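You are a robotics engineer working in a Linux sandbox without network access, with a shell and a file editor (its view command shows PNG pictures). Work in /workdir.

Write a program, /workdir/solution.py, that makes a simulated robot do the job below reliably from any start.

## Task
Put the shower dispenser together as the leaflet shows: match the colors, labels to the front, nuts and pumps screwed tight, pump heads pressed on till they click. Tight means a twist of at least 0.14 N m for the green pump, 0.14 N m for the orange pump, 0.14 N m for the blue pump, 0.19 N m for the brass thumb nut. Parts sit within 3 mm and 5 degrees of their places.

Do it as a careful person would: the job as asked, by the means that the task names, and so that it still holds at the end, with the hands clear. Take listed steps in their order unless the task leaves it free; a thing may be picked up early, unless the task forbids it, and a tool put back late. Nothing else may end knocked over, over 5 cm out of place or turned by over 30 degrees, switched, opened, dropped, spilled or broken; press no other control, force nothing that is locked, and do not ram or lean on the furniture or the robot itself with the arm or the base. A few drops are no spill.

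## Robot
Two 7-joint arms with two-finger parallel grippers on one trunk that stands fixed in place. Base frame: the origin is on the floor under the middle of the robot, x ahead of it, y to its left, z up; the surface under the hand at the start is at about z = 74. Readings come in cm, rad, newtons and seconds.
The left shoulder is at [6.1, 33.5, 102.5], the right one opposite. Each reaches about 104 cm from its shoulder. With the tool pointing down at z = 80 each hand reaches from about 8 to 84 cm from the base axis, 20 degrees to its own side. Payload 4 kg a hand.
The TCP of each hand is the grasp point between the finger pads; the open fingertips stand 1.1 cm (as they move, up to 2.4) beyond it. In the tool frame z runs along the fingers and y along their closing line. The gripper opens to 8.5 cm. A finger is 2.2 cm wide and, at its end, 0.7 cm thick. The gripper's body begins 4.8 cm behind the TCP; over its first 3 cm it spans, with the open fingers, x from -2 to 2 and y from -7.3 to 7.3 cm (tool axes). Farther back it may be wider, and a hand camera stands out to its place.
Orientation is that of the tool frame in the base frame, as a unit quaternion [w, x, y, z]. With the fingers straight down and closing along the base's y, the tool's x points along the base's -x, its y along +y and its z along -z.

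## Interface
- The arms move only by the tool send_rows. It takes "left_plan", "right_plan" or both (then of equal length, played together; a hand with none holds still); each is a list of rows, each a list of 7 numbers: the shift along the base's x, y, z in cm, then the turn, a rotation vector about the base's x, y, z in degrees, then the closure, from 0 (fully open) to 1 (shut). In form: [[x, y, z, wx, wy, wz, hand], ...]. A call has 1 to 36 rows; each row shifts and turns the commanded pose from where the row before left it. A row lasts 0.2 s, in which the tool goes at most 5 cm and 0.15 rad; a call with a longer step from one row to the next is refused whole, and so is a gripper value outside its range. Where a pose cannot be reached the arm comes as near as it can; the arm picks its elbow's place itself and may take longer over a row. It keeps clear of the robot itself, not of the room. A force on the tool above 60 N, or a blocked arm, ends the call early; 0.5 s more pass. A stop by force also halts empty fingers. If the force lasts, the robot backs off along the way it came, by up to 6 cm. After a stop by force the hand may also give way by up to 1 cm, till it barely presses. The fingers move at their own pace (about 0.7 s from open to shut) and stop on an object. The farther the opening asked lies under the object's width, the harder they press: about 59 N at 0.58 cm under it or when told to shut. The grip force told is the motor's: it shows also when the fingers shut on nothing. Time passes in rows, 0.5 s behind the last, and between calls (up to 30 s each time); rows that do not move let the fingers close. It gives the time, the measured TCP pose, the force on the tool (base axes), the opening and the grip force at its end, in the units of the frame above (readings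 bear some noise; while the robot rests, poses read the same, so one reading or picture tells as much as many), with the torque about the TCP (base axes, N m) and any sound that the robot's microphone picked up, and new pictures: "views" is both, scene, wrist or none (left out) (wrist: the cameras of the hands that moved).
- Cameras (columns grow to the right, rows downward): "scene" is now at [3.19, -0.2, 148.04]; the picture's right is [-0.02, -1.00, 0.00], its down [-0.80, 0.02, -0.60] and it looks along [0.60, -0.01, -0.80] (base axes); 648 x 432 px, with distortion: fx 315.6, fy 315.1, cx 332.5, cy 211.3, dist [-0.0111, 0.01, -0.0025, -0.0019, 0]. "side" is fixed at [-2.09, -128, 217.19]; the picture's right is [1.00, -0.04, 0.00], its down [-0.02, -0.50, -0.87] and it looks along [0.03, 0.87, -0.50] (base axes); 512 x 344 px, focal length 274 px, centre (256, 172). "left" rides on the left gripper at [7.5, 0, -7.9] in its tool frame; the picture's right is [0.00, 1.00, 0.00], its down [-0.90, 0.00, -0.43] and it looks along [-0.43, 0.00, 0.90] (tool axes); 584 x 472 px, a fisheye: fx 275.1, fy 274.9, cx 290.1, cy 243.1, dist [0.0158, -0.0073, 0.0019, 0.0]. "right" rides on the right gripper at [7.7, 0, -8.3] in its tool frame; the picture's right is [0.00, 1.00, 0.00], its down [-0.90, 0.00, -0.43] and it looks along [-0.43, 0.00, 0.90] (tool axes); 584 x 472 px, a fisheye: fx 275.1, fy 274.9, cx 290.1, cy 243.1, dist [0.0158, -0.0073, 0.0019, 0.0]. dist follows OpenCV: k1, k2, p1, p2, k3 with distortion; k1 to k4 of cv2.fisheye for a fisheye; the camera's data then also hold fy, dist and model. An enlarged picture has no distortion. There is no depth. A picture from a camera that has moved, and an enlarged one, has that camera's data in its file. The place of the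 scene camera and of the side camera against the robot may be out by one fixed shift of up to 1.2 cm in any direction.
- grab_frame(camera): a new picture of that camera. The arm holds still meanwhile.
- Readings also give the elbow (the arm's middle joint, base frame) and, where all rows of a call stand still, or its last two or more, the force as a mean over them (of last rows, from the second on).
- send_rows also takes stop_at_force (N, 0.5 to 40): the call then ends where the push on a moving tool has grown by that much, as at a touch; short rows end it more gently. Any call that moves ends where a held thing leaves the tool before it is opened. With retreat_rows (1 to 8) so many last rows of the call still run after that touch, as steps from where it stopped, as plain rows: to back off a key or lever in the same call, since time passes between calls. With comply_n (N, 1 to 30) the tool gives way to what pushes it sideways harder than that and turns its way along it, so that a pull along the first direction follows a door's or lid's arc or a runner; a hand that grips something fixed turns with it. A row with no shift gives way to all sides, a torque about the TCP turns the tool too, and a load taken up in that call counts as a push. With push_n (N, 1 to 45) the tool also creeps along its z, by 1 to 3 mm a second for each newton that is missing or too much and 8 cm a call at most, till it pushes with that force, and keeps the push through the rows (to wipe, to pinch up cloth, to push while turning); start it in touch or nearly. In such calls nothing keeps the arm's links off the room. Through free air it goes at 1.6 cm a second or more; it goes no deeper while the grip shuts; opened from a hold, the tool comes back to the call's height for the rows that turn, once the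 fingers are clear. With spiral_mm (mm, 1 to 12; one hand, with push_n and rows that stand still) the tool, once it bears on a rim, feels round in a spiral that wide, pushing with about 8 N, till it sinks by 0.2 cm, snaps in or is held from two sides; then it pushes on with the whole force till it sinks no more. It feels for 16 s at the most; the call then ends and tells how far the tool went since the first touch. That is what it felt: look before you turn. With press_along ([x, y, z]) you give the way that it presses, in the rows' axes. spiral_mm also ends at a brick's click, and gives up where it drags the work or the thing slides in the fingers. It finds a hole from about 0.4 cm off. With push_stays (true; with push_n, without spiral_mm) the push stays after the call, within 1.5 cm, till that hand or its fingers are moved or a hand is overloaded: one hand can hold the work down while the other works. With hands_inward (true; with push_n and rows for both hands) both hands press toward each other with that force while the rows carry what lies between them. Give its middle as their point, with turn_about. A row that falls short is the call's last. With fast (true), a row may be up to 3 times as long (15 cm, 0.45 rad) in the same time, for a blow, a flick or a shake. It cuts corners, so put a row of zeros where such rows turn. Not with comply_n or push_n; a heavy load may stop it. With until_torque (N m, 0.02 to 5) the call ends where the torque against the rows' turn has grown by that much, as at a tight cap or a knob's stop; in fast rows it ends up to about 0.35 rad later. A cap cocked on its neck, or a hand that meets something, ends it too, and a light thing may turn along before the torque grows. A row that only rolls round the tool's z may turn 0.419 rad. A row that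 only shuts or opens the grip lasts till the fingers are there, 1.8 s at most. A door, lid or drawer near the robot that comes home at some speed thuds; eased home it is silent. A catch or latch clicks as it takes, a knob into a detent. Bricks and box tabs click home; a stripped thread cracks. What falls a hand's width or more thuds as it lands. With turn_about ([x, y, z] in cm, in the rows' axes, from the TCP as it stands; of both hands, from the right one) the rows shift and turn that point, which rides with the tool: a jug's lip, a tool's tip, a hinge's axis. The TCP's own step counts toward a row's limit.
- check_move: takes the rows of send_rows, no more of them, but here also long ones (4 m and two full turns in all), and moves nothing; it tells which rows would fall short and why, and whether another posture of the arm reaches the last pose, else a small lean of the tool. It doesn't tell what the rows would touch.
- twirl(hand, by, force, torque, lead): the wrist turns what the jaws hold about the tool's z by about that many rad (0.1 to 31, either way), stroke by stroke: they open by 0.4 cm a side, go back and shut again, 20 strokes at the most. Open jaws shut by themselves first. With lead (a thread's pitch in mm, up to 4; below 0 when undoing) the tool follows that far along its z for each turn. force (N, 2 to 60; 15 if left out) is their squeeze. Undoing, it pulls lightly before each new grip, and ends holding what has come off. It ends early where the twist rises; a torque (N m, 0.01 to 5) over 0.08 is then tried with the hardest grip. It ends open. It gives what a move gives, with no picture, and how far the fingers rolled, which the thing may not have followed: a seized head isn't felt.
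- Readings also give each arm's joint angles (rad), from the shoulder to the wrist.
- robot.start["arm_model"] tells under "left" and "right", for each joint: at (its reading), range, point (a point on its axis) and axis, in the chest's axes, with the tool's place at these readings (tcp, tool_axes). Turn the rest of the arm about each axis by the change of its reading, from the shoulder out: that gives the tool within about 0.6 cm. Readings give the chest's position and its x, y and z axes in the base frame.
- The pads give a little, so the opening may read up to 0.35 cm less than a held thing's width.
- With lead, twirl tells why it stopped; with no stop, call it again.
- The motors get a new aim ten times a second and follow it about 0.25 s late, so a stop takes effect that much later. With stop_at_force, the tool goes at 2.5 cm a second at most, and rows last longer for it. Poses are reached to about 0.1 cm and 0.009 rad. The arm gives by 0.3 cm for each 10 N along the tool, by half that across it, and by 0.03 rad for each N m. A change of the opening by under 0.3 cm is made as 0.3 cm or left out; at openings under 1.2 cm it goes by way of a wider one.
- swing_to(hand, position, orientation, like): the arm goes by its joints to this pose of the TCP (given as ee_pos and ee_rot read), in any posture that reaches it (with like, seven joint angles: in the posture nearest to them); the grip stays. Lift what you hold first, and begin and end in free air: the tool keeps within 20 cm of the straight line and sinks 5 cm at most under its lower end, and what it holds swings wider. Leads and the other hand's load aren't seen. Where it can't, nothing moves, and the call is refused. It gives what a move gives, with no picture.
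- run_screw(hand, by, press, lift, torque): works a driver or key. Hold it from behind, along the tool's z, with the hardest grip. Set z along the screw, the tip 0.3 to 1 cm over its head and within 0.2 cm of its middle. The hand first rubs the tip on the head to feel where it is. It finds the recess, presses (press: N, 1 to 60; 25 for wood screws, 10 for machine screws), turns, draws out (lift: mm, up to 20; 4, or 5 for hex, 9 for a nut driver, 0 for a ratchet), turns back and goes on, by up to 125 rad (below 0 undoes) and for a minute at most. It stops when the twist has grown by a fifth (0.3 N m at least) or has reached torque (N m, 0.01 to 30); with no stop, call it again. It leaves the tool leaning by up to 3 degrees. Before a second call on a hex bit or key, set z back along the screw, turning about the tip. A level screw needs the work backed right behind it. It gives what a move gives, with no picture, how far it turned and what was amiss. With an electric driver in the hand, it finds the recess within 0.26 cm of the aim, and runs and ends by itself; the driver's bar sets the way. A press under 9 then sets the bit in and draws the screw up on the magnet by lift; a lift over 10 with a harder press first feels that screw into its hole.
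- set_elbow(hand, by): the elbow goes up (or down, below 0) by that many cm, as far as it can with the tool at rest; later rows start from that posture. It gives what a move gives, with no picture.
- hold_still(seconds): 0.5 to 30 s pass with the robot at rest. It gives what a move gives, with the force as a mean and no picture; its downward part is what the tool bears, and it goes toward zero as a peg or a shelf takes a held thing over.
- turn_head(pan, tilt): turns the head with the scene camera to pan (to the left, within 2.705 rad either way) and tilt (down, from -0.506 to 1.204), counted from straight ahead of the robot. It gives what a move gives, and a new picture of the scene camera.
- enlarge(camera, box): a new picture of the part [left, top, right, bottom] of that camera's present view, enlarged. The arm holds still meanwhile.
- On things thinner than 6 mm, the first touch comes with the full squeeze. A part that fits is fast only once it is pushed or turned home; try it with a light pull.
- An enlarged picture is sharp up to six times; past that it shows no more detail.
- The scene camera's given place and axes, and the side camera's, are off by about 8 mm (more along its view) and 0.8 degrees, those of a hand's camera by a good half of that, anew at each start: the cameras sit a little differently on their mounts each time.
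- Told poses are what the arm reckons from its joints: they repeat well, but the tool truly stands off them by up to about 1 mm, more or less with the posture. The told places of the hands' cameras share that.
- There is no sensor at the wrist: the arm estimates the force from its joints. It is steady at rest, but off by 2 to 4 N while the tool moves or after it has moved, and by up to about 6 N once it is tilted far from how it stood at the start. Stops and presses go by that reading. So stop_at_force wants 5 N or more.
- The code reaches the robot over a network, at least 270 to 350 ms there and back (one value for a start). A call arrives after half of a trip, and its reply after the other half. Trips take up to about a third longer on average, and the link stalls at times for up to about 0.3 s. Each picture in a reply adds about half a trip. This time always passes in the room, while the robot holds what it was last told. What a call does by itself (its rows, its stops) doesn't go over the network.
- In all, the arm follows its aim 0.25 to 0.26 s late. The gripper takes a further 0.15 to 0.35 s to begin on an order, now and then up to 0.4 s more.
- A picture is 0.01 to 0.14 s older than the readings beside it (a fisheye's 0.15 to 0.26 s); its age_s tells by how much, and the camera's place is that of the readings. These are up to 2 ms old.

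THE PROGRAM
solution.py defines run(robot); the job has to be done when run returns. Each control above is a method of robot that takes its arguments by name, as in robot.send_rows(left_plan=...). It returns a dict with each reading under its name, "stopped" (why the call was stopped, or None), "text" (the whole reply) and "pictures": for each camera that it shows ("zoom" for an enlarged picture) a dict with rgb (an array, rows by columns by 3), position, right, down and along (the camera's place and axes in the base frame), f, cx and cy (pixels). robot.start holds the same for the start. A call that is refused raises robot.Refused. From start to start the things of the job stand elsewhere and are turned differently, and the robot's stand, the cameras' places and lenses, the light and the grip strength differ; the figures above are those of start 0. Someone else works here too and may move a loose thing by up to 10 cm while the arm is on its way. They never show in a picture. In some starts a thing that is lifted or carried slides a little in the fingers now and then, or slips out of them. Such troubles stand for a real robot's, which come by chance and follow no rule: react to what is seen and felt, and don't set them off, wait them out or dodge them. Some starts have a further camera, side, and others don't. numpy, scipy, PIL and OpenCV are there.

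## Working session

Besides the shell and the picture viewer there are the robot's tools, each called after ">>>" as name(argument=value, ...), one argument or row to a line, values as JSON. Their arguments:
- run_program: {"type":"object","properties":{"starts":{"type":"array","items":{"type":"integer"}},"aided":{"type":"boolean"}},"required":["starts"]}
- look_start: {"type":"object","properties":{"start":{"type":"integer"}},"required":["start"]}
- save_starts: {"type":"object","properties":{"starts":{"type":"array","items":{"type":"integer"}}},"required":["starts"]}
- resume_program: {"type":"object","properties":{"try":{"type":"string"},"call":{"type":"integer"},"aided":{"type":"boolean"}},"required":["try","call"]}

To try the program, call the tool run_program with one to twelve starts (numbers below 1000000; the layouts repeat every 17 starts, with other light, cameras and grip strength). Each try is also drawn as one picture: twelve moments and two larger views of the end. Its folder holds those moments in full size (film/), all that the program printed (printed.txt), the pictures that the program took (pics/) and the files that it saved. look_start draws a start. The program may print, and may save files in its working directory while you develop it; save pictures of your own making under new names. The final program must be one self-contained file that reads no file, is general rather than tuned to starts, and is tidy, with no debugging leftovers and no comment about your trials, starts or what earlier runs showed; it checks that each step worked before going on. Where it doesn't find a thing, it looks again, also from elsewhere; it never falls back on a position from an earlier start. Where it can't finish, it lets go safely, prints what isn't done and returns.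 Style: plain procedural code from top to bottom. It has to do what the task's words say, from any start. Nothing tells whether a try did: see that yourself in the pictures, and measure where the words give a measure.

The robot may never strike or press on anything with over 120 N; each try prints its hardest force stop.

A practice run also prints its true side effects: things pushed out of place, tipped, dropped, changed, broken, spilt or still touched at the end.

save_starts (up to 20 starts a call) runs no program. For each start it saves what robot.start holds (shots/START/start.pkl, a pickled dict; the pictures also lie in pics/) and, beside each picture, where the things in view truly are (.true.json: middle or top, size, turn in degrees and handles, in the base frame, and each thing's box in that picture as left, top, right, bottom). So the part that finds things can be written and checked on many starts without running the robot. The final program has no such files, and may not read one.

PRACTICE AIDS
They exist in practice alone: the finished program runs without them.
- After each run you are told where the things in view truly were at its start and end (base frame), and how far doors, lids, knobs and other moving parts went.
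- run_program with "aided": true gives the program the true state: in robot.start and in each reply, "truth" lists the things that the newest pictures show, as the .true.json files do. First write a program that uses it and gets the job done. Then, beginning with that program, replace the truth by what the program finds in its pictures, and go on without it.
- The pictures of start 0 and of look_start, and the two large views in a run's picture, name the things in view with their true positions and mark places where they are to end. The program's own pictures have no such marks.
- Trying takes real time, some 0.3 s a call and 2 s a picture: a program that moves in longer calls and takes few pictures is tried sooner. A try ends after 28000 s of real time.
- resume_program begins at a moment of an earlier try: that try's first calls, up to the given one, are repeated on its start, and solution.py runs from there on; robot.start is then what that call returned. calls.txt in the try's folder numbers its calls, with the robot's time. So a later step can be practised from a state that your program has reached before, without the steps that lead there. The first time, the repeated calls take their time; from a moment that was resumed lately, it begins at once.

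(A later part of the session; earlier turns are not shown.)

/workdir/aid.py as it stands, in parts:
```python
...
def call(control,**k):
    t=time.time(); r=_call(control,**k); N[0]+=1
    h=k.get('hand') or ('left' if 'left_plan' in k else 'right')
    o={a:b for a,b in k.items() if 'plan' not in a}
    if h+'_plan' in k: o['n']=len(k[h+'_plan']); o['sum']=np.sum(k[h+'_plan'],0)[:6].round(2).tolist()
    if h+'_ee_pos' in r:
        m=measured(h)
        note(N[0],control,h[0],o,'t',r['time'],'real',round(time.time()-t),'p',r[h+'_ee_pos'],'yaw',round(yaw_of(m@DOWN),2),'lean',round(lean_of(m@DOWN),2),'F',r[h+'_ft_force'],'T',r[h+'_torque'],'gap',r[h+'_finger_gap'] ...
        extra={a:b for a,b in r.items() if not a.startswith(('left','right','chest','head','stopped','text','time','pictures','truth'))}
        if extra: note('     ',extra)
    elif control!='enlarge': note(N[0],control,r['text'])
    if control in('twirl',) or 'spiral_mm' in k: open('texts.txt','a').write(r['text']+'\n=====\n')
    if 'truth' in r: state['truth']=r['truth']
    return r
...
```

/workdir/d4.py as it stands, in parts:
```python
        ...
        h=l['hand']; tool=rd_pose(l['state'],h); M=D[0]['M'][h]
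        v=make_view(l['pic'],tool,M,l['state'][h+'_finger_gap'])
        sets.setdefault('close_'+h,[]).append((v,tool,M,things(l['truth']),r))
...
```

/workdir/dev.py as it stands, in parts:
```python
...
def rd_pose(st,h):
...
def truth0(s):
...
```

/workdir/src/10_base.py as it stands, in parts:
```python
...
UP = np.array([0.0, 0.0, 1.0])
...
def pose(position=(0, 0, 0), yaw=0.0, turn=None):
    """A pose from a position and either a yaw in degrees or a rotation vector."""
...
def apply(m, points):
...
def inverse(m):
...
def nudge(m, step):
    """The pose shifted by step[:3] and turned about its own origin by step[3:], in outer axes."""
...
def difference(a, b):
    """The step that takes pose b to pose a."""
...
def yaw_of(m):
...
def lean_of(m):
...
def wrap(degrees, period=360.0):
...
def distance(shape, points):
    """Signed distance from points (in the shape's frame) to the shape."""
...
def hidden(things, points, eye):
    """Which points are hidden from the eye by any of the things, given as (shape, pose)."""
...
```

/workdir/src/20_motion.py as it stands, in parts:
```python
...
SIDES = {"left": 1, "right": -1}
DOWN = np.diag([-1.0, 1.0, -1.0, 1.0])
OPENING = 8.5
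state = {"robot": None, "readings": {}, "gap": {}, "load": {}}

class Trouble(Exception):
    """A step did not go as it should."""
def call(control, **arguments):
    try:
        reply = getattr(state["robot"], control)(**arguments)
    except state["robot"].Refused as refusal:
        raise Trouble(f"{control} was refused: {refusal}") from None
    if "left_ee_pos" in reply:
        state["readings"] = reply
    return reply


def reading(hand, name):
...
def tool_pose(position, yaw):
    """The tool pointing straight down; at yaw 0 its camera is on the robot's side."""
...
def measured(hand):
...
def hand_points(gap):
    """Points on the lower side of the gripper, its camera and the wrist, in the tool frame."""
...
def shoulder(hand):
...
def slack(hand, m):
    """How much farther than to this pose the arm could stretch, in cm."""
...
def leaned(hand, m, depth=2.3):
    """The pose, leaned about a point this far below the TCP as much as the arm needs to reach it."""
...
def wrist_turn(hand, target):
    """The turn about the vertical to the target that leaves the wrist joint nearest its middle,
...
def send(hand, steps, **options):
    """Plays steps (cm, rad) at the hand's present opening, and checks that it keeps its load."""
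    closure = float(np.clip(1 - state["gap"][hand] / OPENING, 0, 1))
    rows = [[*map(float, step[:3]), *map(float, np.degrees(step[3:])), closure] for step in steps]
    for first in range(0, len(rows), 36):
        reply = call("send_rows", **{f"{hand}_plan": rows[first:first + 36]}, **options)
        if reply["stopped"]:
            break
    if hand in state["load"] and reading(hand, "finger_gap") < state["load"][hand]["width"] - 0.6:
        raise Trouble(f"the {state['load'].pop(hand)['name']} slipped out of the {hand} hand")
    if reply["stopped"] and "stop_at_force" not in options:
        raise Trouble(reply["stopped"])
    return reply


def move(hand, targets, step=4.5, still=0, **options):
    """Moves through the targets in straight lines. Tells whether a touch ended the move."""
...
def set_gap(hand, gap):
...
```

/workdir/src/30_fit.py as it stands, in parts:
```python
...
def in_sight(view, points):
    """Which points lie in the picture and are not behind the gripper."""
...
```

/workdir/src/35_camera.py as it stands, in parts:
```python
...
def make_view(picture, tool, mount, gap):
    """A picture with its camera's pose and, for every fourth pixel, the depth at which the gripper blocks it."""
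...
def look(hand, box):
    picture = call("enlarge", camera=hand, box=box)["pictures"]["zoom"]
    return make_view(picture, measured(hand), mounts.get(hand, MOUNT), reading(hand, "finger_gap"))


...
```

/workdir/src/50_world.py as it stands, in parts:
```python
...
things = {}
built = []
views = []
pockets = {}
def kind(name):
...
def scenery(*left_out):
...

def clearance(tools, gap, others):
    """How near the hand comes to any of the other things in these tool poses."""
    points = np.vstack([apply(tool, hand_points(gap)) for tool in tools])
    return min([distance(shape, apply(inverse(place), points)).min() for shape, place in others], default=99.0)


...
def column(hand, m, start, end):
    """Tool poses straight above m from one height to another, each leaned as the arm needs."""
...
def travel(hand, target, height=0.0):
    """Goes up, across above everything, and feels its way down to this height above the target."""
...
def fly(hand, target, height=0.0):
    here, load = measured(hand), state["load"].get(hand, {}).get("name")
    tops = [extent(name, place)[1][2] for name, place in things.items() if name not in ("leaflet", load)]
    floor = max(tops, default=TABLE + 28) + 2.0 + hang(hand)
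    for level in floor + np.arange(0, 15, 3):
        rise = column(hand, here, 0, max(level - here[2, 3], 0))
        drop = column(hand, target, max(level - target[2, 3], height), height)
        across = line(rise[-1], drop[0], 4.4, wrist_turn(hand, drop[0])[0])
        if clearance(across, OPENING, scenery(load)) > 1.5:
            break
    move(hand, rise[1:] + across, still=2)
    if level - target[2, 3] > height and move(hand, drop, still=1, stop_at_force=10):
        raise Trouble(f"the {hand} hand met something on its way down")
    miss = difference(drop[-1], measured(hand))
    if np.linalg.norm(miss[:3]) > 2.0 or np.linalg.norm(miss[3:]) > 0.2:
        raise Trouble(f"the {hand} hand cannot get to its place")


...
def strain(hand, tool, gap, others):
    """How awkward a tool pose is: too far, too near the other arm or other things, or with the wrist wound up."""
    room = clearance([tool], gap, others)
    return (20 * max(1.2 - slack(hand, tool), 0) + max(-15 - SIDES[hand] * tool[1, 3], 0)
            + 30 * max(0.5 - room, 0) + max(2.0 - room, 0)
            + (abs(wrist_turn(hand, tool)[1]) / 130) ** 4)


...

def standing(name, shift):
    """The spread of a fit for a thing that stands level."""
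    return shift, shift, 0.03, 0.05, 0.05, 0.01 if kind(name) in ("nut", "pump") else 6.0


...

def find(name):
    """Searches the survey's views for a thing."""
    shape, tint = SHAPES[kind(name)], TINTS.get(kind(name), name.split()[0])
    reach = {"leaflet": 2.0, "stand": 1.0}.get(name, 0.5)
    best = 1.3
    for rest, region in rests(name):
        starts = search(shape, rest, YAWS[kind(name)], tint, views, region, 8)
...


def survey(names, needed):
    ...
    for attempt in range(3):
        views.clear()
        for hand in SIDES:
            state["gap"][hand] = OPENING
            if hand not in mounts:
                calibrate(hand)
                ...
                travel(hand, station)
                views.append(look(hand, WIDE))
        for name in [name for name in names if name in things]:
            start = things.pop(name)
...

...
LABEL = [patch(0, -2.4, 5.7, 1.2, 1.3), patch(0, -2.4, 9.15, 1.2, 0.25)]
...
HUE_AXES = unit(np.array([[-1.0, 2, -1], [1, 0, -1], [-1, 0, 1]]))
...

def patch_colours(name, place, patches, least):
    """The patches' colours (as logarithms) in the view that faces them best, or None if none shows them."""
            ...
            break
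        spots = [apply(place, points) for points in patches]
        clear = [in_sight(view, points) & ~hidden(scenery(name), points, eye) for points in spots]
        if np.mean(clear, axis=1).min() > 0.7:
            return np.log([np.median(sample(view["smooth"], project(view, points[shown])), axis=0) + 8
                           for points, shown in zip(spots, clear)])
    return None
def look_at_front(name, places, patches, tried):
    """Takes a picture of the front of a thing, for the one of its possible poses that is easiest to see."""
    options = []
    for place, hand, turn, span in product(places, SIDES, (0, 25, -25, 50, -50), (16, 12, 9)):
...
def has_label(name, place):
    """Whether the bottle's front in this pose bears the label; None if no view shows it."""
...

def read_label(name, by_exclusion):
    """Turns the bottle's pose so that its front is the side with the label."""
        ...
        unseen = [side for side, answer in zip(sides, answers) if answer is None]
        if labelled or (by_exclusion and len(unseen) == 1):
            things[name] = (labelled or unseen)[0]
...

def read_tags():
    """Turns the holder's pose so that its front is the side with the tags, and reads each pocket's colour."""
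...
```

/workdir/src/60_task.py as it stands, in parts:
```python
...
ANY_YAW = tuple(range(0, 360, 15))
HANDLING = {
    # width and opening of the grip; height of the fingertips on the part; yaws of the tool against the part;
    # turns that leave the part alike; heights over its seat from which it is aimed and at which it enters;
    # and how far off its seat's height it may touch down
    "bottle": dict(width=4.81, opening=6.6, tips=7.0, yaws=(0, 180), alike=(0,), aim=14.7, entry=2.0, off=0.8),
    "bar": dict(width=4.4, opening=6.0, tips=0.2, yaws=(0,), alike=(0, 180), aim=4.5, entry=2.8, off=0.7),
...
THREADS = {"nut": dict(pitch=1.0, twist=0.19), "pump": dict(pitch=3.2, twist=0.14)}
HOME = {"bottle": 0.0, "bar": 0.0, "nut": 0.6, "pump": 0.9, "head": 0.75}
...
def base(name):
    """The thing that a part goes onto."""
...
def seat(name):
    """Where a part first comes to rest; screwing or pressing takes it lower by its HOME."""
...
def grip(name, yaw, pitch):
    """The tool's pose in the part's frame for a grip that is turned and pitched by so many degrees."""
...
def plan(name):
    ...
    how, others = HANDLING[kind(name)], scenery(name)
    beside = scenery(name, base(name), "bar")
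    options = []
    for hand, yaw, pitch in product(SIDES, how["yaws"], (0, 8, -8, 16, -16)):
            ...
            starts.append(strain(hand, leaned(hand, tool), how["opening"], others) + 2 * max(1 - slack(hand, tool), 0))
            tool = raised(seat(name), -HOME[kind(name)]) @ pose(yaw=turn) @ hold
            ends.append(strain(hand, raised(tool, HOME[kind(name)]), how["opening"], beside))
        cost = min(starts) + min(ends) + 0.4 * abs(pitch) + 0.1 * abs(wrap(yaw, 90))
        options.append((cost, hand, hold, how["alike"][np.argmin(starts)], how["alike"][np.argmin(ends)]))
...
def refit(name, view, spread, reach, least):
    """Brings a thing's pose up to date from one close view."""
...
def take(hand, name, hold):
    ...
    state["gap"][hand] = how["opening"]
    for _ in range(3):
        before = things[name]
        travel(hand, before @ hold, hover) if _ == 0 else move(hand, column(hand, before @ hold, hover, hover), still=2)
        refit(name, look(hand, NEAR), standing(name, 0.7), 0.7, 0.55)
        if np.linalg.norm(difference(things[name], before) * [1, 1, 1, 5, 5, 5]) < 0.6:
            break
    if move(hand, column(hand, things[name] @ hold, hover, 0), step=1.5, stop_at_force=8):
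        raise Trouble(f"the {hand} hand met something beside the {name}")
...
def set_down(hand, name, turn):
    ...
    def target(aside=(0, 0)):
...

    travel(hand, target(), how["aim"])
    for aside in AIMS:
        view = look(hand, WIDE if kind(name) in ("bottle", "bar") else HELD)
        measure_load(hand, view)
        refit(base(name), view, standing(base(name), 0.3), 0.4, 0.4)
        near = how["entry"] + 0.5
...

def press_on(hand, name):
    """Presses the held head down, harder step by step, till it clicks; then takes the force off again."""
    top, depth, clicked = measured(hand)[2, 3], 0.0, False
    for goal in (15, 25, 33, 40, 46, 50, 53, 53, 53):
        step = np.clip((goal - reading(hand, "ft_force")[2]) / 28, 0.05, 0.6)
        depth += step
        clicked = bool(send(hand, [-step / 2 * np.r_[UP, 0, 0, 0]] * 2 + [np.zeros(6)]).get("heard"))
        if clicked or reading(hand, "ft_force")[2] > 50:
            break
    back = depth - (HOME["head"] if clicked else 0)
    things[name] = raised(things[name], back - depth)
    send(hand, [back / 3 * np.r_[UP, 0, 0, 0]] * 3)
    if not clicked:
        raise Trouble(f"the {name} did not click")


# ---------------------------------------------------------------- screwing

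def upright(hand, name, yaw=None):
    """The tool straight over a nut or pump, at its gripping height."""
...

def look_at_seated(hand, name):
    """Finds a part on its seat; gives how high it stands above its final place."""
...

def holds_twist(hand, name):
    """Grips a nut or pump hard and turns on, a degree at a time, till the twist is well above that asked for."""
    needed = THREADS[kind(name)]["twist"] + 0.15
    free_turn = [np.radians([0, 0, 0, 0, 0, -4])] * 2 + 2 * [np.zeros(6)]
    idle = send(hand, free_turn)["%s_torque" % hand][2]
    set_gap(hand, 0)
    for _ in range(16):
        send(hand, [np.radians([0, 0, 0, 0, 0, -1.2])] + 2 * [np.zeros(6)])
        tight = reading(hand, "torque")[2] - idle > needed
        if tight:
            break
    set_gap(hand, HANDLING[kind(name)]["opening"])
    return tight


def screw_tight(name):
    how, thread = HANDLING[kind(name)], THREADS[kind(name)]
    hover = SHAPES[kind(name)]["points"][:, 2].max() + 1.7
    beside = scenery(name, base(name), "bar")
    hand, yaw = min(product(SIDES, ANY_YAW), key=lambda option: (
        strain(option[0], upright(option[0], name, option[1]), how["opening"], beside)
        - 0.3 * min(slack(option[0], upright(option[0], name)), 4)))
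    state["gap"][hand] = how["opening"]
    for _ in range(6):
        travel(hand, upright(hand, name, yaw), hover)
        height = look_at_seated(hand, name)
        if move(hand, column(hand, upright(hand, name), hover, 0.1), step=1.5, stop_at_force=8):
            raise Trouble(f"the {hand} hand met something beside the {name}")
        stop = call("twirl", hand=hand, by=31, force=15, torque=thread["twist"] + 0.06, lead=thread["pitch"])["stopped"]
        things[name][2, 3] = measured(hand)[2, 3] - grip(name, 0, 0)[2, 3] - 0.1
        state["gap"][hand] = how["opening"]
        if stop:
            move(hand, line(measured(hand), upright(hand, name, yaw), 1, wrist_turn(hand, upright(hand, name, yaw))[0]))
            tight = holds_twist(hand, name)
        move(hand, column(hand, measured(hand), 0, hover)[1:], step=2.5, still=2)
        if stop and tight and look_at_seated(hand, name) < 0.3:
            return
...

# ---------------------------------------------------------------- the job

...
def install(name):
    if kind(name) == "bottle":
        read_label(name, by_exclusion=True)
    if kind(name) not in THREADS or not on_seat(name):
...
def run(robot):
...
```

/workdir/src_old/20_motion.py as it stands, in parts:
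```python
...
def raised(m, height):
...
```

```bash
cd /workdir; python3 - <<'E'
def sub(f,a,b,n=1):
    s=open(f).read(); assert s.count(a)>=1,(f,a); open(f,'w').write(s.replace(a,b))
f='src/20_motion.py'
sub(f,'"gap": {}, "load": {}}','"gap": {}, "load": {}, "heard": ""}')
sub(f,'''        state["readings"] = reply
''','''        state["readings"] = reply
    state["heard"] += str(reply.get("heard", ""))
''')
f='src/50_world.py'
sub(f,'''def clearance(tools, gap, others):
    """How near the hand comes to any of the other things in these tool poses."""
    points = np.vstack([apply(tool, hand_points(gap)) for tool in tools])
    return min([distance(shape, apply(inverse(place), points)).min() for shape, place in others], default=99.0)
''','''def clearances(tools, gap, others):
    """How near the hand comes to each of the other things in these tool poses."""
    points = np.vstack([apply(tool, hand_points(gap)) for tool in tools])
    return np.array([distance(shape, apply(inverse(place), points)).min() for shape, place in others])
''')
sub(f,'if clearance(across, OPENING, scenery(load)) > 1.5:','if np.all(clearances(across, OPENING, scenery(load)) > 1.5):')
sub(f,'''    room = clearance([tool], gap, others)
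    return (20 * max(1.2 - slack(hand, tool), 0) + max(-15 - SIDES[hand] * tool[1, 3], 0)
            + 30 * max(0.5 - room, 0) + max(2.0 - room, 0)
            + (abs(wrist_turn(hand, tool)[1]) / 130) ** 4)
''','''    crowding = np.interp(clearances([tool], gap, others), (-3, 0, 0.4, 2), (100, 20, 3, 0)).sum()
    return (20 * max(1.2 - slack(hand, tool), 0) + max(-15 - SIDES[hand] * tool[1, 3], 0)
            + crowding + (wrist_turn(hand, tool)[1] / 130) ** 4)
''')
sub(f,'''                find(name)
        missing''','''                find(name)
        for view in views:
            view["things"] = dict(things)
        missing''')
sub(f,'''            break
        spots = [apply(place, points) for points in patches]
        clear = [in_sight(view, points) & ~hidden(scenery(name), points, eye) for points in spots]
        if np.mean(clear, axis=1).min() > 0.7:
''','''            break
        others = [(SHAPES[kind(other)], then) for other, then in view["things"].items() if other != name]
        spots = [apply(place, points) for points in patches]
        clear = [in_sight(view, points) & ~hidden(others, points, eye) for points in spots]
        if np.linalg.norm(view["things"][name][:3, 3] - place[:3, 3]) < 1 and np.mean(clear, axis=1).min() > 0.7:
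''')
sub(f,'''    views.append(look(hand, WIDE))
    tried.append''','''    views.append(dict(look(hand, WIDE), things=dict(things)))
    tried.append''')
sub(f,'def read_label(name, by_exclusion):','def read_label(name):')
sub(f,'if labelled or (by_exclusion and len(unseen) == 1):','if labelled or len(unseen) == 1:')
sub(f,'''def read_tags():''','''def check_label(name):
    tried = []
    while has_label(name, things[name]) is None and len(tried) < 4:
        look_at_front(name, [things[name]], LABEL, tried)
    if not has_label(name, things[name]):
        raise Trouble(f"the label of the {name} is not at the front")


def read_tags():''')
f='src/60_task.py'
sub(f,'''    beside = scenery(name, base(name), "bar")
    options = []''','''    options = []''')
sub(f,'''            tool = raised(seat(name), -HOME[kind(name)]) @ pose(yaw=turn) @ hold
            ends.append(strain(hand, raised(tool, HOME[kind(name)]), how["opening"], beside))
''','''            tool = seat(name) @ pose(yaw=turn) @ hold
            ends.append(strain(hand, tool, how["opening"], scenery(name, base(name))))
''')
sub(f,'''    for _ in range(3):
        before = things[name]
        travel(hand, before @ hold, hover) if _ == 0 else move(hand, column(hand, before @ hold, hover, hover), still=2)
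        refit(name, look(hand, NEAR), standing(name, 0.7), 0.7, 0.55)
        if np.linalg.norm(difference(things[name], before) * [1, 1, 1, 5, 5, 5]) < 0.6:
            break
''','''    travel(hand, things[name] @ hold, hover)
    for _ in range(3):
        before = things[name]
        refit(name, look(hand, NEAR), standing(name, 0.7), 0.7, 0.55)
        if np.linalg.norm(difference(things[name], before) * [1, 1, 1, 5, 5, 5]) < 0.6:
            break
        move(hand, [leaned(hand, raised(things[name] @ hold, hover))], still=2)
''')
sub(f,'''    travel(hand, target(), how["aim"])
''','''    travel(hand, target(), how["aim"])
    state["heard"] = ""
''')
sub(f,'refit(base(name), view, standing(base(name), 0.3), 0.4, 0.4)','refit(base(name), view, standing(base(name), 0.3, 1.0), 0.4, 0.4)')
sub('src/50_world.py','def standing(name, shift):','def standing(name, shift, turn=6.0):')
sub('src/50_world.py','("nut", "pump") else 6.0','("nut", "pump") else turn')
s=open(f).read()
a=s.index('def press_on'); b=s.index('# ---------------------------------------------------------------- screwing')
s=s[:a]+'''def press_on(hand, name):
    """Presses the held head down, harder step by step, till it clicks; then takes the force off again."""
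    top, depth, down = measured(hand)[2, 3], 0.0, np.r_[-UP, 0, 0, 0]
    for goal in (15, 25, 33, 40, 46, 50, 53, 53, 53, 53):
        if "snap" in state["heard"] or reading(hand, "ft_force")[2] > 50:
            break
        step = np.clip((goal - reading(hand, "ft_force")[2]) / 28, 0.05, 0.6)
        send(hand, [down * step / 2, down * step / 2, 0 * down])
        depth += step
    sunk = top - measured(hand)[2, 3]
    send(hand, 3 * [down * (sunk - depth) / 3])
    if "snap" not in state["heard"]:
        raise Trouble(f"the {name} did not click")
    things[name] = raised(things[name], -min(sunk, HOME["head"]))


'''+s[b:]
a=s.index('def upright'); b=s.index('def look_at_seated')
s=s[:a]+'''def upright(name, yaw):
    """The tool straight over a nut or pump, at its gripping height."""
    return pose(things[name][:3, 3] + 0.1 * UP, yaw) @ grip(name, 0, 0)


'''+s[b:]
a=s.index('def holds_twist'); b=s.index('# ---------------------------------------------------------------- the job')
s=s[:a]+'''def holds_twist(hand, name):
    """Grips a nut or pump hard and turns on in small steps till the twist is well above that asked for."""
    degree = np.radians([0, 0, 0, 0, 0, -1])
    send(hand, [4 * degree, 4 * degree, 0 * degree, 0 * degree])
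    needed = reading(hand, "torque")[2] + THREADS[kind(name)]["twist"] + 0.15
    set_gap(hand, 0)
    for _ in range(16):
        send(hand, [1.2 * degree, 0 * degree, 0 * degree])
        tight = reading(hand, "torque")[2] > needed
        if tight:
            break
    set_gap(hand, HANDLING[kind(name)]["opening"])
    return tight


def screw_tight(name):
    opening, thread = HANDLING[kind(name)]["opening"], THREADS[kind(name)]
    hover = SHAPES[kind(name)]["points"][:, 2].max() + 1.5
    others = scenery(name, base(name))
    hand, yaw = min(product(SIDES, ANY_YAW), key=lambda way: strain(way[0], upright(name, way[1]), opening, others)
                    - 0.3 * min(slack(way[0], upright(name, way[1])), 4))
    state["gap"][hand], stopped = opening, None
    for _ in range(8):
        travel(hand, upright(name, yaw), hover)
        home = look_at_seated(hand, name) < 0.3
        if move(hand, column(hand, upright(name, yaw), hover, 0), step=1.5, stop_at_force=8):
            raise Trouble(f"the {hand} hand met something beside the {name}")
        if stopped and home and holds_twist(hand, name):
            return
        top = measured(hand)[2, 3]
        stopped = call("twirl", hand=hand, by=31, force=15, torque=thread["twist"] + 0.06, lead=thread["pitch"])["stopped"]
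        things[name] = raised(things[name], measured(hand)[2, 3] - top)
    raise Trouble(f"the {name} does not get tight")


'''+s[b:]
s=s.replace('read_label(name, by_exclusion=True)','read_label(name)').replace('''        views.clear()
        read_label(name, by_exclusion=False)
''','''        check_label(name)
''')
open(f,'w').write(s)
E
cat > fake.py <<'E'
from dev import *
import sys, dev
G=vars(dev)
class Fake:
    class Refused(Exception): pass
    def __init__(s,n):
        s.start=pickle.load(open(f'shots/{n}/start.pkl','rb')); s.r={k:v for k,v in s.start.items() if k!='pictures'}
        s.P={h:rd_pose(s.start,h) for h in SIDES}; s.t=0; s.pics=0; s.worst={'slack':(9,''),'room':(9,''),'j7':(0,'')}; s.j={h:s.start[h+'_joint angles'][6] for h in SIDES}; s.job=''
    def reply(s,stop=None,**k):
        r=dict(s.r); s.r=r
        for h,m in s.P.items():
            q=Rotation.from_matrix(m[:3,:3]).as_quat(); r[h+'_ee_pos']=m[:3,3].tolist(); r[h+'_ee_rot']=[q[3],*q[:3]]
            r[h+'_joint angles']=[0]*6+[s.j[h]]
        r['stopped']=stop; return dict(r,**k)
    def send_rows(s,stop_at_force=None,**k):
        (h,rows),=k.items(); h=h[:-5]; s.t+=0.8; assert 0<len(rows)<=36
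        for row in rows:
            assert np.linalg.norm(row[:3])<=5 and np.radians(np.linalg.norm(row[3:6]))<=0.15,row
            s.t+=max(0.2,np.linalg.norm(row[:3])/2.5 if stop_at_force else 0)
            old=s.P[h]; s.P[h]=m=nudge(old,np.r_[row[:3],np.radians(row[3:6])])
            b=[np.arctan2(*(x[:3,3]-shoulder(h))[1::-1]) for x in(old,m)]
            s.j[h]-=np.radians(wrap(yaw_of(m@DOWN)-yaw_of(old@DOWN)))-(b[1]-b[0])
            load=state['load'].get(h); gap=8.5*(1-row[6])
            if gap==0: gap=HANDLING[kind(s.job)]['width']
            s.r[h+'_finger_gap']=gap
            if np.any(row[:6]):
                names=[n for n in things if n!=s.job]
                c=clearances([m],round(gap,1),scenery(s.job)) if names else [9]
                c=np.array([x+(0.5 if (kind(s.job),n) in(('pump','stand'),('nut','bar'),('pump','bar'),('bar','green bottle'),('bar','orange bottle'),('bar','blue bottle')) else 0) for x,n in zip(c,names or ['']) ]) if s.job else np.array(c)
                s.worst['slack']=min(s.worst['slack'],(round(slack(h,m),1),s.job)); s.worst['room']=min(s.worst['room'],(round(c.min(),1),s.job+'/'+(names[c.argmin()] if names else '')))
                s.worst['j7']=max(s.worst['j7'],(round(abs(np.degrees(s.j[h]))),s.job))
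            if load and stop_at_force==7 and (m@load['inside'])[2,3]<seat(s.job)[2,3]:
                s.P[h]=raised(m,seat(s.job)[2,3]-(m@load['inside'])[2,3]); return s.reply('force')
        s.r[h+'_torque']=[0,0,1.0*(row[6]==1)]
        if load and kind(s.job)=='head' and -0.4<rows[0][2]<-0.01 and not stop_at_force and len(rows)==3:
            s.P[h]=raised(s.P[h],-0.25); return s.reply(heard='snap')
        return s.reply()
    def twirl(s,hand,**k):
        s.P[hand]=raised(s.P[hand],-HOME[kind(s.job)]); return s.reply('tight')
def go(n):
    R=Fake(n); things.clear(); built.clear(); views.clear(); pockets.clear(); mounts.clear(); state['load'].clear()
    T={}; cnt={'nut':['first','second'],'head':list(COLOURS)}
    for k,c,m in map(tpose,truth0(n)): T[(c+' ' if c else cnt[k].pop(0)+' ' if k in cnt else '')+k]=m
    T.setdefault('leaflet',pose((79,0,74),-90))
    def look(hand,box):
        R.pics+=1
        f,c={str(WIDE):(341,(292,407)),str(NEAR):(470,(292,280)),str(HELD):(600,(292,275)),str(FINGERS):(300,(292,0))}[str(box)]
        return make_view(dict(rgb=np.zeros((584,584,3),np.uint8),f=f,cx=c[0],cy=c[1]),measured(hand),MOUNT,reading(hand,'finger_gap'))
    def find(name): things[name]=T[name]
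    pc=G.setdefault('pc0',G['patch_colours'])
    def patch_colours(name,place,patches,least):
        if pc(name,place,patches,least) is None: return None
        front=abs(wrap(yaw_of(place)-yaw_of(T[name] if np.linalg.norm(place[:2,3]-T[name][:2,3])<1 else T['holder'])))<20
        return np.array([[1,1,1],[0,0,0]])*front if len(patches)==2 else np.vstack([HUE_AXES*front,np.zeros(3)])
    pl=G.setdefault('plan0',G['plan']); out=[]
    def plan(name):
        R.job=name; h,hold,a,b=r=pl(name); out.append(f'{name[0]}{kind(name)[:2]}:{h[0]}{lean_of(hold@DOWN):.0f}'); return r
    G.update(look=look,find=find,find_mount=lambda v:(MOUNT,1),fit=lambda sh,st,*a,**k:(st,1),patch_colours=patch_colours,plan=plan)
    t=time.time(); run(R)
    print(n,f'cpu {time.time()-t:.0f} t {R.t:.0f} pics {R.pics}',R.worst,'\n    ',' '.join(out),flush=True)
for n in map(int,sys.argv[1:]): go(n)
E
(python3 fake.py 0 1 2 3 4 5 6 7 8 > o1.txt 2>&1 & python3 fake.py 9 10 11 12 13 14 15 16 > o2.txt 2>&1; wait); cat o1.txt o2.txt | grep -v "is together" | sed 's/np.float64//g' | head -70
```

```text
bash:  3065 Killed                     python3 fake.py 9 10 11 12 13 14 15 16 > o2.txt 2>&1
```

```bash
cd /workdir; cat o1.txt; free -g; (ulimit -v 4000000; timeout -s INT 60 python3 fake.py 0 2>&1 | tail -20)
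```

```text
               total        used        free      shared  buff/cache   available
Mem:               3           0           3           0           0           3
Swap:              0           0           0
    ~~~~~~~^^^^^^^^^
  File "/workdir/src/60_task.py", line 231, in install
    take(hand, name, hold)
    ~~~~^^^^^^^^^^^^^^^^^^
  File "/workdir/src/60_task.py", line 83, in take
    travel(hand, things[name] @ hold, hover)
    ~~~~~~^^^^^^^^^^^^^^^^^^^^^^^^^^^^^^^^^^
  File "/workdir/src/50_world.py", line 49, in travel
    fly(hand, target, height)
    ~~~^^^^^^^^^^^^^^^^^^^^^^
  File "/workdir/src/50_world.py", line 60, in fly
    if np.all(clearances(across, OPENING, scenery(load)) > 1.5):
              ~~~~~~~~~~^^^^^^^^^^^^^^^^^^^^^^^^^^^^^^^^
  File "/workdir/src/50_world.py", line 28, in clearances
    return np.array([distance(shape, apply(inverse(place), points)).min() for shape, place in others])
                     ~~~~~~~~^^^^^^^^^^^^^^^^^^^^^^^^^^^^^^^^^^^^^^
  File "/workdir/src/10_base.py", line 113, in distance
    def distance(shape, points):
    
KeyboardInterrupt
```

```bash
cd /workdir; python3 - <<'E'
from dev import *
print(hand_points(8.5).shape, hand_points(8.5).min(0), hand_points(8.5).max(0))
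t=time.time(); c=clearances([tool_pose((50,0,100),0)]*30,8.5,[(s,pose((50,0,74))) for s in SHAPES.values()]); print(time.time()-t,c)
E
(ulimit -v 4000000; timeout -s INT 40 python3 -m cProfile -s cumtime fake.py 0 2>&1 | grep -A22 "function calls" | cut -c1-150)
```

```text
(288, 3) [ -4.6   -7.35 -13.5 ] [9.8        7.35       1.15142023]
0.012052536010742188 [15.76419138 12.06177063 24.0361597  23.54694625 21.15739399 23.14746241
 15.01808314  0.11404745]
         12224940 function calls (12210293 primitive calls) in 39.963 seconds

   Ordered by: cumulative time

   ncalls  tottime  percall  cumtime  percall filename:lineno(function)
    387/1    0.002    0.000   39.964   39.964 {built-in method builtins.exec}
        1    0.000    0.000   39.964   39.964 fake.py:1(<module>)
        1    0.000    0.000   39.638   39.638 fake.py:40(go)
        1    0.000    0.000   39.636   39.636 60_task.py:260(run)
       23    0.003    0.000   37.593    1.634 50_world.py:52(fly)
       16    0.001    0.000   37.584    2.349 50_world.py:44(travel)
        3    0.000    0.000   37.121   12.374 60_task.py:225(install)
     7420    0.171    0.000   32.870    0.004 50_world.py:25(clearances)
   106883    0.617    0.000   30.840    0.000 10_base.py:113(distance)
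   480236   23.959    0.000   29.221    0.000 10_base.py:106(prism_distance)
        3    0.003    0.001   20.521    6.840 50_world.py:199(look_at_front)
       35    0.014    0.000   19.803    0.566 20_motion.py:125(move)
       18    0.000    0.000   19.367    1.076 50_world.py:70(park)
        2    0.000    0.000   18.494    9.247 50_world.py:242(check_label)
        3    0.000    0.000   17.911    5.970 60_task.py:77(take)
       38    0.023    0.001   16.628    0.438 20_motion.py:110(send)
      243    0.002    0.000   16.605    0.068 20_motion.py:15(call)
      243    0.304    0.001   16.603    0.068 fake.py:15(send_rows)
```

```bash
cd /workdir; sed -i 's/^for n in map(int/if __name__=="__main__":\n  for n in map(int/' fake.py; timeout 30 python3 - <<'E' 2>&1 | head -50
import fake, dev
from dev import *
s0=dev.send
def send(h,steps,**o):
    print(h,len(steps),np.sum(steps,0).round(1),measured(h)[:3,3].round(1),flush=True); return s0(h,steps,**o)
dev.send=send
fake.go(0)
E
```

```text
left 14 [ 0.3 27.3  3.2 -0.   0.   1.3] [ 44.7  10.7 104.8]
right 12 [  4.3 -16.6  -2.5   0.    0.   -1.2] [ 40.7 -21.4 110.5]
left 14 [ 15.  -16.    0.    0.    0.   -1.3] [ 45.  38. 108.]
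left 4 [ 0.  0.  0. -0. -0.  0.] [ 60.  22. 108.]
left 40 [ 0.  12.   0.   0.   0.   4.7] [ 60.  22. 108.]
left 16 [  2.  -22.    0.   -0.    0.   -1.6] [ 60.  34. 108.]
left 11 [-17.  26.   0.   0.  -0.   0.] [ 62.  12. 108.]
right 43 [15.  16.   0.  -0.  -0.  -5.1] [ 45. -38. 108.]
right 52 [ 0.   0.   0.   0.  -0.  -6.3] [ 60. -22. 108.]
right 136 [  0.  -12.    0.   -0.    0.  -17.3] [ 60. -22. 108.]
right 233 [  2.   22.    0.   -0.   -0.  -29.8] [ 60. -34. 108.]
right 472 [-17.  -26.    0.    0.    0.  -60.9] [ 62. -12. 108.]
left 12 [ 24.1 -29.1 -11.   -0.   -0.    0.5] [ 45.  38. 108.]
left 26 [-21.1 -10.   -4.5  -0.    0.   -3. ] [69.1  8.9 97. ]
left 3 [ 0.  -0.  -1.2 -0.  -0.  -0. ] [48.  -1.1 92.4]
left 7 [ 0.   0.  -8.1 -0.   0.   0. ] [48.  -1.1 91.2]
left 1 [0. 0. 0. 0. 0. 0.] [48.  -1.1 83.1]
left 14 [10.5 -1.1 16.  -0.   0.   1. ] [48.  -1.1 83.1]
left 3 [ 0.   0.  -0.5  0.   0.   0. ] [58.5 -2.2 99.1]
left 14 [  0.   -0.  -12.2   0.   -0.   -0. ] [58.5 -2.2 98.6]
left 10 [ 0.   0.  -3.4  0.  -0.   0. ] [58.5 -2.2 86.4]
left 1 [0. 0. 0. 0. 0. 0.] [58.5 -2.2 83.9]
left 8 [0. 0. 8. 0. 0. 0.] [58.5 -2.2 83.9]
left 14 [-13.5  40.2  16.1  -0.    0.   -0. ] [58.5 -2.2 91.9]
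right 933 [  23.    39.7  -11.     0.    -0.  -120.8] [ 45. -38. 108.]
right 1872 [ -23.   -39.7   11.     0.    -0.  -242.9] [68.   1.7 97. ]
left 9 [ 12.6 -10.1 -15.5   0.   -0.    0.8] [ 45.  38. 108.]
left 3 [ 0.   0.  -1.2 -0.   0.  -0. ] [57.6 27.9 92.4]
left 7 [ 0.   0.  -8.1  0.  -0.   0. ] [57.6 27.9 91.2]
left 1 [0. 0. 0. 0. 0. 0.] [57.6 27.9 83.1]
left 12 [  0.6 -23.9  16.   -0.    0.   -0.8] [57.6 27.9 83.1]
left 3 [ 0.   0.  -0.5  0.  -0.   0. ] [58.2  4.  99.1]
left 14 [  0.    0.  -12.2  -0.    0.   -0. ] [58.2  4.  98.6]
left 10 [ 0.   0.  -3.4  0.  -0.   0. ] [58.2  4.  86.4]
left 1 [0. 0. 0. 0. 0. 0.] [58.2  4.  83.9]
left 8 [0. 0. 8. 0. 0. 0.] [58.2  4.  83.9]
left 13 [-13.2  34.   16.1  -0.    0.   -0. ] [58.2  4.  91.9]
right 3748 [  23.1   38.9  -11.     0.     0.  -486.8] [ 45. -38. 108.]
```

```bash
cd /workdir; sed -i 's/s.j\[h\]-=np.radians(wrap(yaw_of(m@DOWN)-yaw_of(old@DOWN)))-(b\[1\]-b\[0\])/s.j[h]-=SIDES[h]*(np.radians(wrap(yaw_of(m@DOWN)-yaw_of(old@DOWN)))-(b[1]-b[0]))/' fake.py; export OMP_NUM_THREADS=1; (timeout 550 python3 fake.py 0 1 2 3 4 5 6 7 8 > o1.txt 2>&1 & timeout 550 python3 fake.py 9 10 11 12 13 14 15 16 > o2.txt 2>&1; wait); cat o1.txt o2.txt | grep -v "is together" | sed 's/np.float64//g' | head -70
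```

```text
0 cpu 11 t 512 pics 53 {'slack': ((1.1), 'blue head'), 'room': ((0.4), 'green head/green pump'), 'j7': (157, '')} 
     gbo:r0 obo:l0 bbo:l0 bba:l0 fnu:l0 snu:r8 gpu:r0 opu:r0 bpu:r0 ghe:l0 ohe:r0 bhe:r0
1 cpu 10 t 502 pics 52 {'slack': ((1.3), 'orange bottle'), 'room': ((-0.1), 'blue head/stand'), 'j7': (171, '')} 
     gbo:l0 obo:r0 bbo:l0 bba:l0 fnu:r0 snu:r0 gpu:r0 opu:r0 bpu:r0 ghe:r0 ohe:r0 bhe:r0
2 cpu 11 t 534 pics 52 {'slack': ((1.0), 'green bottle'), 'room': ((0.4), 'blue head/blue pump'), 'j7': (165, 'blue head')} 
     gbo:r0 obo:l0 bbo:l0 bba:l0 fnu:r0 snu:r0 gpu:r0 opu:r0 bpu:r0 ghe:r0 ohe:r0 bhe:r0
3 cpu 10 t 486 pics 54 {'slack': ((1.0), 'orange bottle'), 'room': ((0.5), 'blue head/blue pump'), 'j7': (156, '')} 
     gbo:l0 obo:l0 bbo:l0 bba:r0 fnu:r0 snu:r0 gpu:r0 opu:r0 bpu:r0 ghe:r8 ohe:r0 bhe:r0
4 cpu 10 t 489 pics 53 {'slack': ((1.3), 'orange bottle'), 'room': ((0.5), 'blue head/blue pump'), 'j7': (167, 'blue head')} 
     gbo:l0 obo:l0 bbo:l0 bba:l0 fnu:r0 snu:r0 gpu:r0 opu:r0 bpu:r0 ghe:r0 ohe:r0 bhe:r0
5 cpu 11 t 496 pics 52 {'slack': ((1.1), 'blue pump'), 'room': ((0.4), 'blue head/blue pump'), 'j7': (161, '')} 
     gbo:l0 obo:l0 bbo:l0 bba:l0 fnu:r0 snu:r0 gpu:r0 opu:r0 bpu:r0 ghe:r0 ohe:r0 bhe:r0
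6 cpu 10 t 502 pics 52 {'slack': ((2.8), 'green pump'), 'room': ((0.4), 'green head/green pump'), 'j7': (161, '')} 
     gbo:l0 obo:l0 bbo:l0 bba:l0 fnu:r0 snu:r0 gpu:r0 opu:r0 bpu:r0 ghe:r0 ohe:r0 bhe:r8
7 cpu 12 t 529 pics 53 {'slack': ((1.3), 'green bottle'), 'room': ((0.4), 'blue head/blue pump'), 'j7': (158, '')} 
     gbo:l0 obo:l0 bbo:l0 bba:l0 fnu:r0 snu:r0 gpu:r0 opu:r0 bpu:r0 ghe:r0 ohe:r0 bhe:r0
8 cpu 12 t 521 pics 54 {'slack': ((0.8), 'blue bottle'), 'room': ((0.5), 'blue head/blue pump'), 'j7': (161, '')} 
     gbo:l0 obo:l0 bbo:l0 bba:l0 fnu:r0 snu:r0 gpu:r0 opu:r0 bpu:r0 ghe:l0 ohe:r0 bhe:r0
9 cpu 10 t 506 pics 52 {'slack': ((1.1), 'orange pump'), 'room': ((0.4), 'green head/green pump'), 'j7': (169, '')} 
     gbo:l0 obo:l0 bbo:l0 bba:l0 fnu:r0 snu:r0 gpu:r0 opu:r0 bpu:r0 ghe:r0 ohe:r8 bhe:r0
10 cpu 11 t 501 pics 53 {'slack': ((1.0), 'green pump'), 'room': ((0.5), 'blue head/blue pump'), 'j7': (158, '')} 
     gbo:l0 obo:l0 bbo:l0 bba:l0 fnu:l0 snu:r0 gpu:r0 opu:r0 bpu:r0 ghe:l0 ohe:r0 bhe:r0
11 cpu 11 t 500 pics 53 {'slack': ((1.2), 'green bottle'), 'room': ((0.5), 'blue head/blue pump'), 'j7': (152, '')} 
     gbo:l0 obo:l0 bbo:l0 bba:l0 fnu:r0 snu:r0 gpu:r0 opu:r0 bpu:r0 ghe:l0 ohe:r0 bhe:r0
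12 cpu 11 t 542 pics 53 {'slack': ((1.0), 'orange bottle'), 'room': ((0.4), 'blue head/blue pump'), 'j7': (160, 'green bottle')} 
     gbo:l0 obo:l0 bbo:l0 bba:l0 fnu:r0 snu:r0 gpu:r0 opu:r0 bpu:r0 ghe:r0 ohe:r0 bhe:r0
13 cpu 11 t 539 pics 54 {'slack': ((1.1), 'blue bottle'), 'room': ((0.2), 'bar/orange bottle'), 'j7': (167, '')} 
     gbo:r0 obo:l0 bbo:l0 bba:l0 fnu:r0 snu:r0 gpu:r0 opu:r0 bpu:r0 ghe:r0 ohe:r0 bhe:r0
14 cpu 13 t 522 pics 55 {'slack': ((1.1), 'blue bottle'), 'room': ((0.5), 'blue head/blue pump'), 'j7': (158, '')} 
     gbo:l0 obo:l0 bbo:l0 bba:l0 fnu:r8 snu:r0 gpu:r0 opu:r0 bpu:r0 ghe:r0 ohe:r0 bhe:r0
15 cpu 10 t 522 pics 52 {'slack': ((1.0), 'first nut'), 'room': ((0.4), 'blue head/blue pump'), 'j7': (161, '')} 
     gbo:r0 obo:l0 bbo:l0 bba:l0 fnu:l0 snu:r0 gpu:r0 opu:r0 bpu:r0 ghe:r0 ohe:r0 bhe:r0
16 cpu 12 t 511 pics 55 {'slack': ((1.0), 'first nut'), 'room': ((0.5), 'blue head/blue pump'), 'j7': (161, '')} 
     gbo:r0 obo:l0 bbo:l0 bba:l0 fnu:r0 snu:r0 gpu:r0 opu:r0 bpu:r0 ghe:r0 ohe:r0 bhe:r0
```

```bash
cd /workdir; sed -i 's/^STATIONS = .*/STATIONS = ((59, 24, 25), (62, 12, 170), (60, 34, -100))/' src/50_world.py
cat > hooks.py <<'E'


# ======== development hooks
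import pickle, time, sys
LOG=open('log.txt','w'); META=[]; N=[0]
def note(*a):
    LOG.write(' '.join(str(np.round(x,2).tolist()) if isinstance(x,(np.ndarray,np.floating,float)) else str(x) for x in a)+'\n'); LOG.flush()
_call=call
def call(control,**k):
    t=time.time(); r=_call(control,**k); N[0]+=1
    h=k.get('hand') or ('left' if 'left_plan' in k else 'right')
    o={a:b for a,b in k.items() if 'plan' not in a and a!='hand'}
    if h+'_plan' in k: o['n']=len(k[h+'_plan']); o['sum']=np.sum(k[h+'_plan'],0)[:6].round(2).tolist()
    if h+'_ee_pos' in r:
        m=measured(h)
        extra={a:b for a,b in r.items() if not a.startswith(('left','right','chest','head ','stopped','text','time','pictures','truth'))}
        note(' ',N[0],control,h[0],o,'t',r['time'],'real',round(time.time()-t),'p',r[h+'_ee_pos'],'yaw',round(yaw_of(m@DOWN),1),'lean',round(lean_of(m@DOWN),1),'F',r[h+'_ft_force'],'Tz',r[h+'_torque'][2],'gap',r[h+'_finger_gap'],r[h+'_grasp_force'],'j7',r[h+'_joint angles'][6],('STOP '+r['stopped']) if r['stopped'] else '',('EXTRA '+str(extra)) if extra else '')
    if 'truth' in r: state['truth']=r['truth']
    return r
def truths():
    tr=state.get('truth') or []
    return tr['things'] if isinstance(tr,dict) else tr
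def tpose(t):
    n=t['name']; k=n.split()[-1]; m=pose((*t['centre'][:2],t['foot_top_z'][0]),t['yaw'])
    if k=='head': m=m@pose((0,1.3,0))
    if k=='pump': m=m@pose((0,0,7.8))
    return k,m,t['tilt']
def terr(name):
    if name not in things: return 'missing'
    C=[(np.linalg.norm(m[:3,3]-things[name][:3,3]),i,m,tl) for i,(k,m,tl) in enumerate(map(tpose,truths())) if k==kind(name)]
    if not C: return 'no truth'
    _,_,m,tl=min(C); d=things[name][:3,3]-m[:3,3]
    per={'bottle':90,'head':360,'nut':1e-3,'pump':1e-3}.get(kind(name),180)
    return f"err {np.round(d,2).tolist()} yaw {wrap(yaw_of(things[name])-yaw_of(m),per):.1f} lean {lean_of(things[name]):.1f}/{tl}"
_look=look
def look(hand,box):
    v=_look(hand,box)
    META.append(dict(n=N[0],hand=hand,tool=measured(hand),mount=mounts.get(hand,MOUNT),gap=reading(hand,'finger_gap'),f=v['f'],centre=v['centre'],box=box,truth=truths(),tag=sys._getframe(1).f_code.co_name,things=dict(things),load=dict(state['load'].get(hand,{})),job=JOB[0]))
    pickle.dump(META,open('meta.pkl','wb')); note('  look',N[0],META[-1]['tag'])
    return v
_fit=fit; SH=[]; JOB=['']
def fit(*a,**k):
    r=_fit(*a,**k); SH.append(round(float(r[1]),2)); return r
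_refit=refit
def refit(name,*a):
    SH.clear(); b=things[name]
    try: _refit(name,*a)
    finally: note('FIT',sys._getframe(1).f_code.co_name,name,'share',SH,'moved',things[name][:3,3]-b[:3,3],terr(name))
_ml=measure_load
def measure_load(hand,view):
    SH.clear(); L=state['load'][hand]; b=L['inside']
    try: _ml(hand,view)
    finally: note('LOAD',L['name'],'share',SH,'moved',difference(L['inside'],b)*[1,1,1,57.3,57.3,57.3],terr(L['name']))
_fm=find_mount
def find_mount(v):
    r=_fm(v); note('MOUNT',difference(r[0],MOUNT)*[1,1,1,57.3,57.3,57.3],r[1]); return r
_survey=survey
def survey(names,*a):
    t=time.process_time()
    try: _survey(names,*a)
    finally:
        state['truth']=[t for m in META[-6:] for t in m['truth']]
        for n in names: note('SURVEY',n,things[n][:3,3] if n in things else '',terr(n))
        note('cpu',time.process_time()-t)
_plan=plan
def plan(name):
    r=_plan(name); note('PLAN',name,r[0],'pitch',lean_of(r[1]@DOWN),r[2:]); return r
_install=install
def install(name):
    JOB[0]=name; note('INSTALL',name)
    try: _install(name)
    except Trouble as e: note('TROUBLE',e); raise
_sd=set_down
def set_down(hand,name,turn):
    _sd(hand,name,turn); note('DOWN',name,things[name][:3,3]-seat(name)[:3,3])
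_run=run
def run(robot):
    try: _run(robot)
    except Exception:
        import traceback; note('CRASH',traceback.format_exc()); print(traceback.format_exc()[-600:])
    note('END')
E
cat > noscrew.py <<'E'
def screw_tight(name):
    hand=min(SIDES,key=lambda h:np.linalg.norm(measured(h)[:2,3]-things[name][:2,3]))
    note('SEATED',look_at_seated(hand,name))
E
cat > build.sh <<'E'
#!/bin/bash
cd /workdir; cat src/[1-6]*.py "$@" > solution.py; python3 -m py_compile solution.py && wc -l solution.py
E
chmod +x build.sh; ./build.sh hooks.py noscrew.py; python3 fake.py 1
```

```text
1231 solution.py
The dispenser is together.
1 cpu 11 t 505 pics 52 {'slack': (np.float64(1.3), 'orange bottle'), 'room': (np.float64(-0.1), 'blue head/stand'), 'j7': (165, '')} 
     gbo:l0 obo:r0 bbo:l0 bba:l0 fnu:r0 snu:r0 gpu:r0 opu:r0 bpu:r0 ghe:r0 ohe:r0 bhe:r0
```

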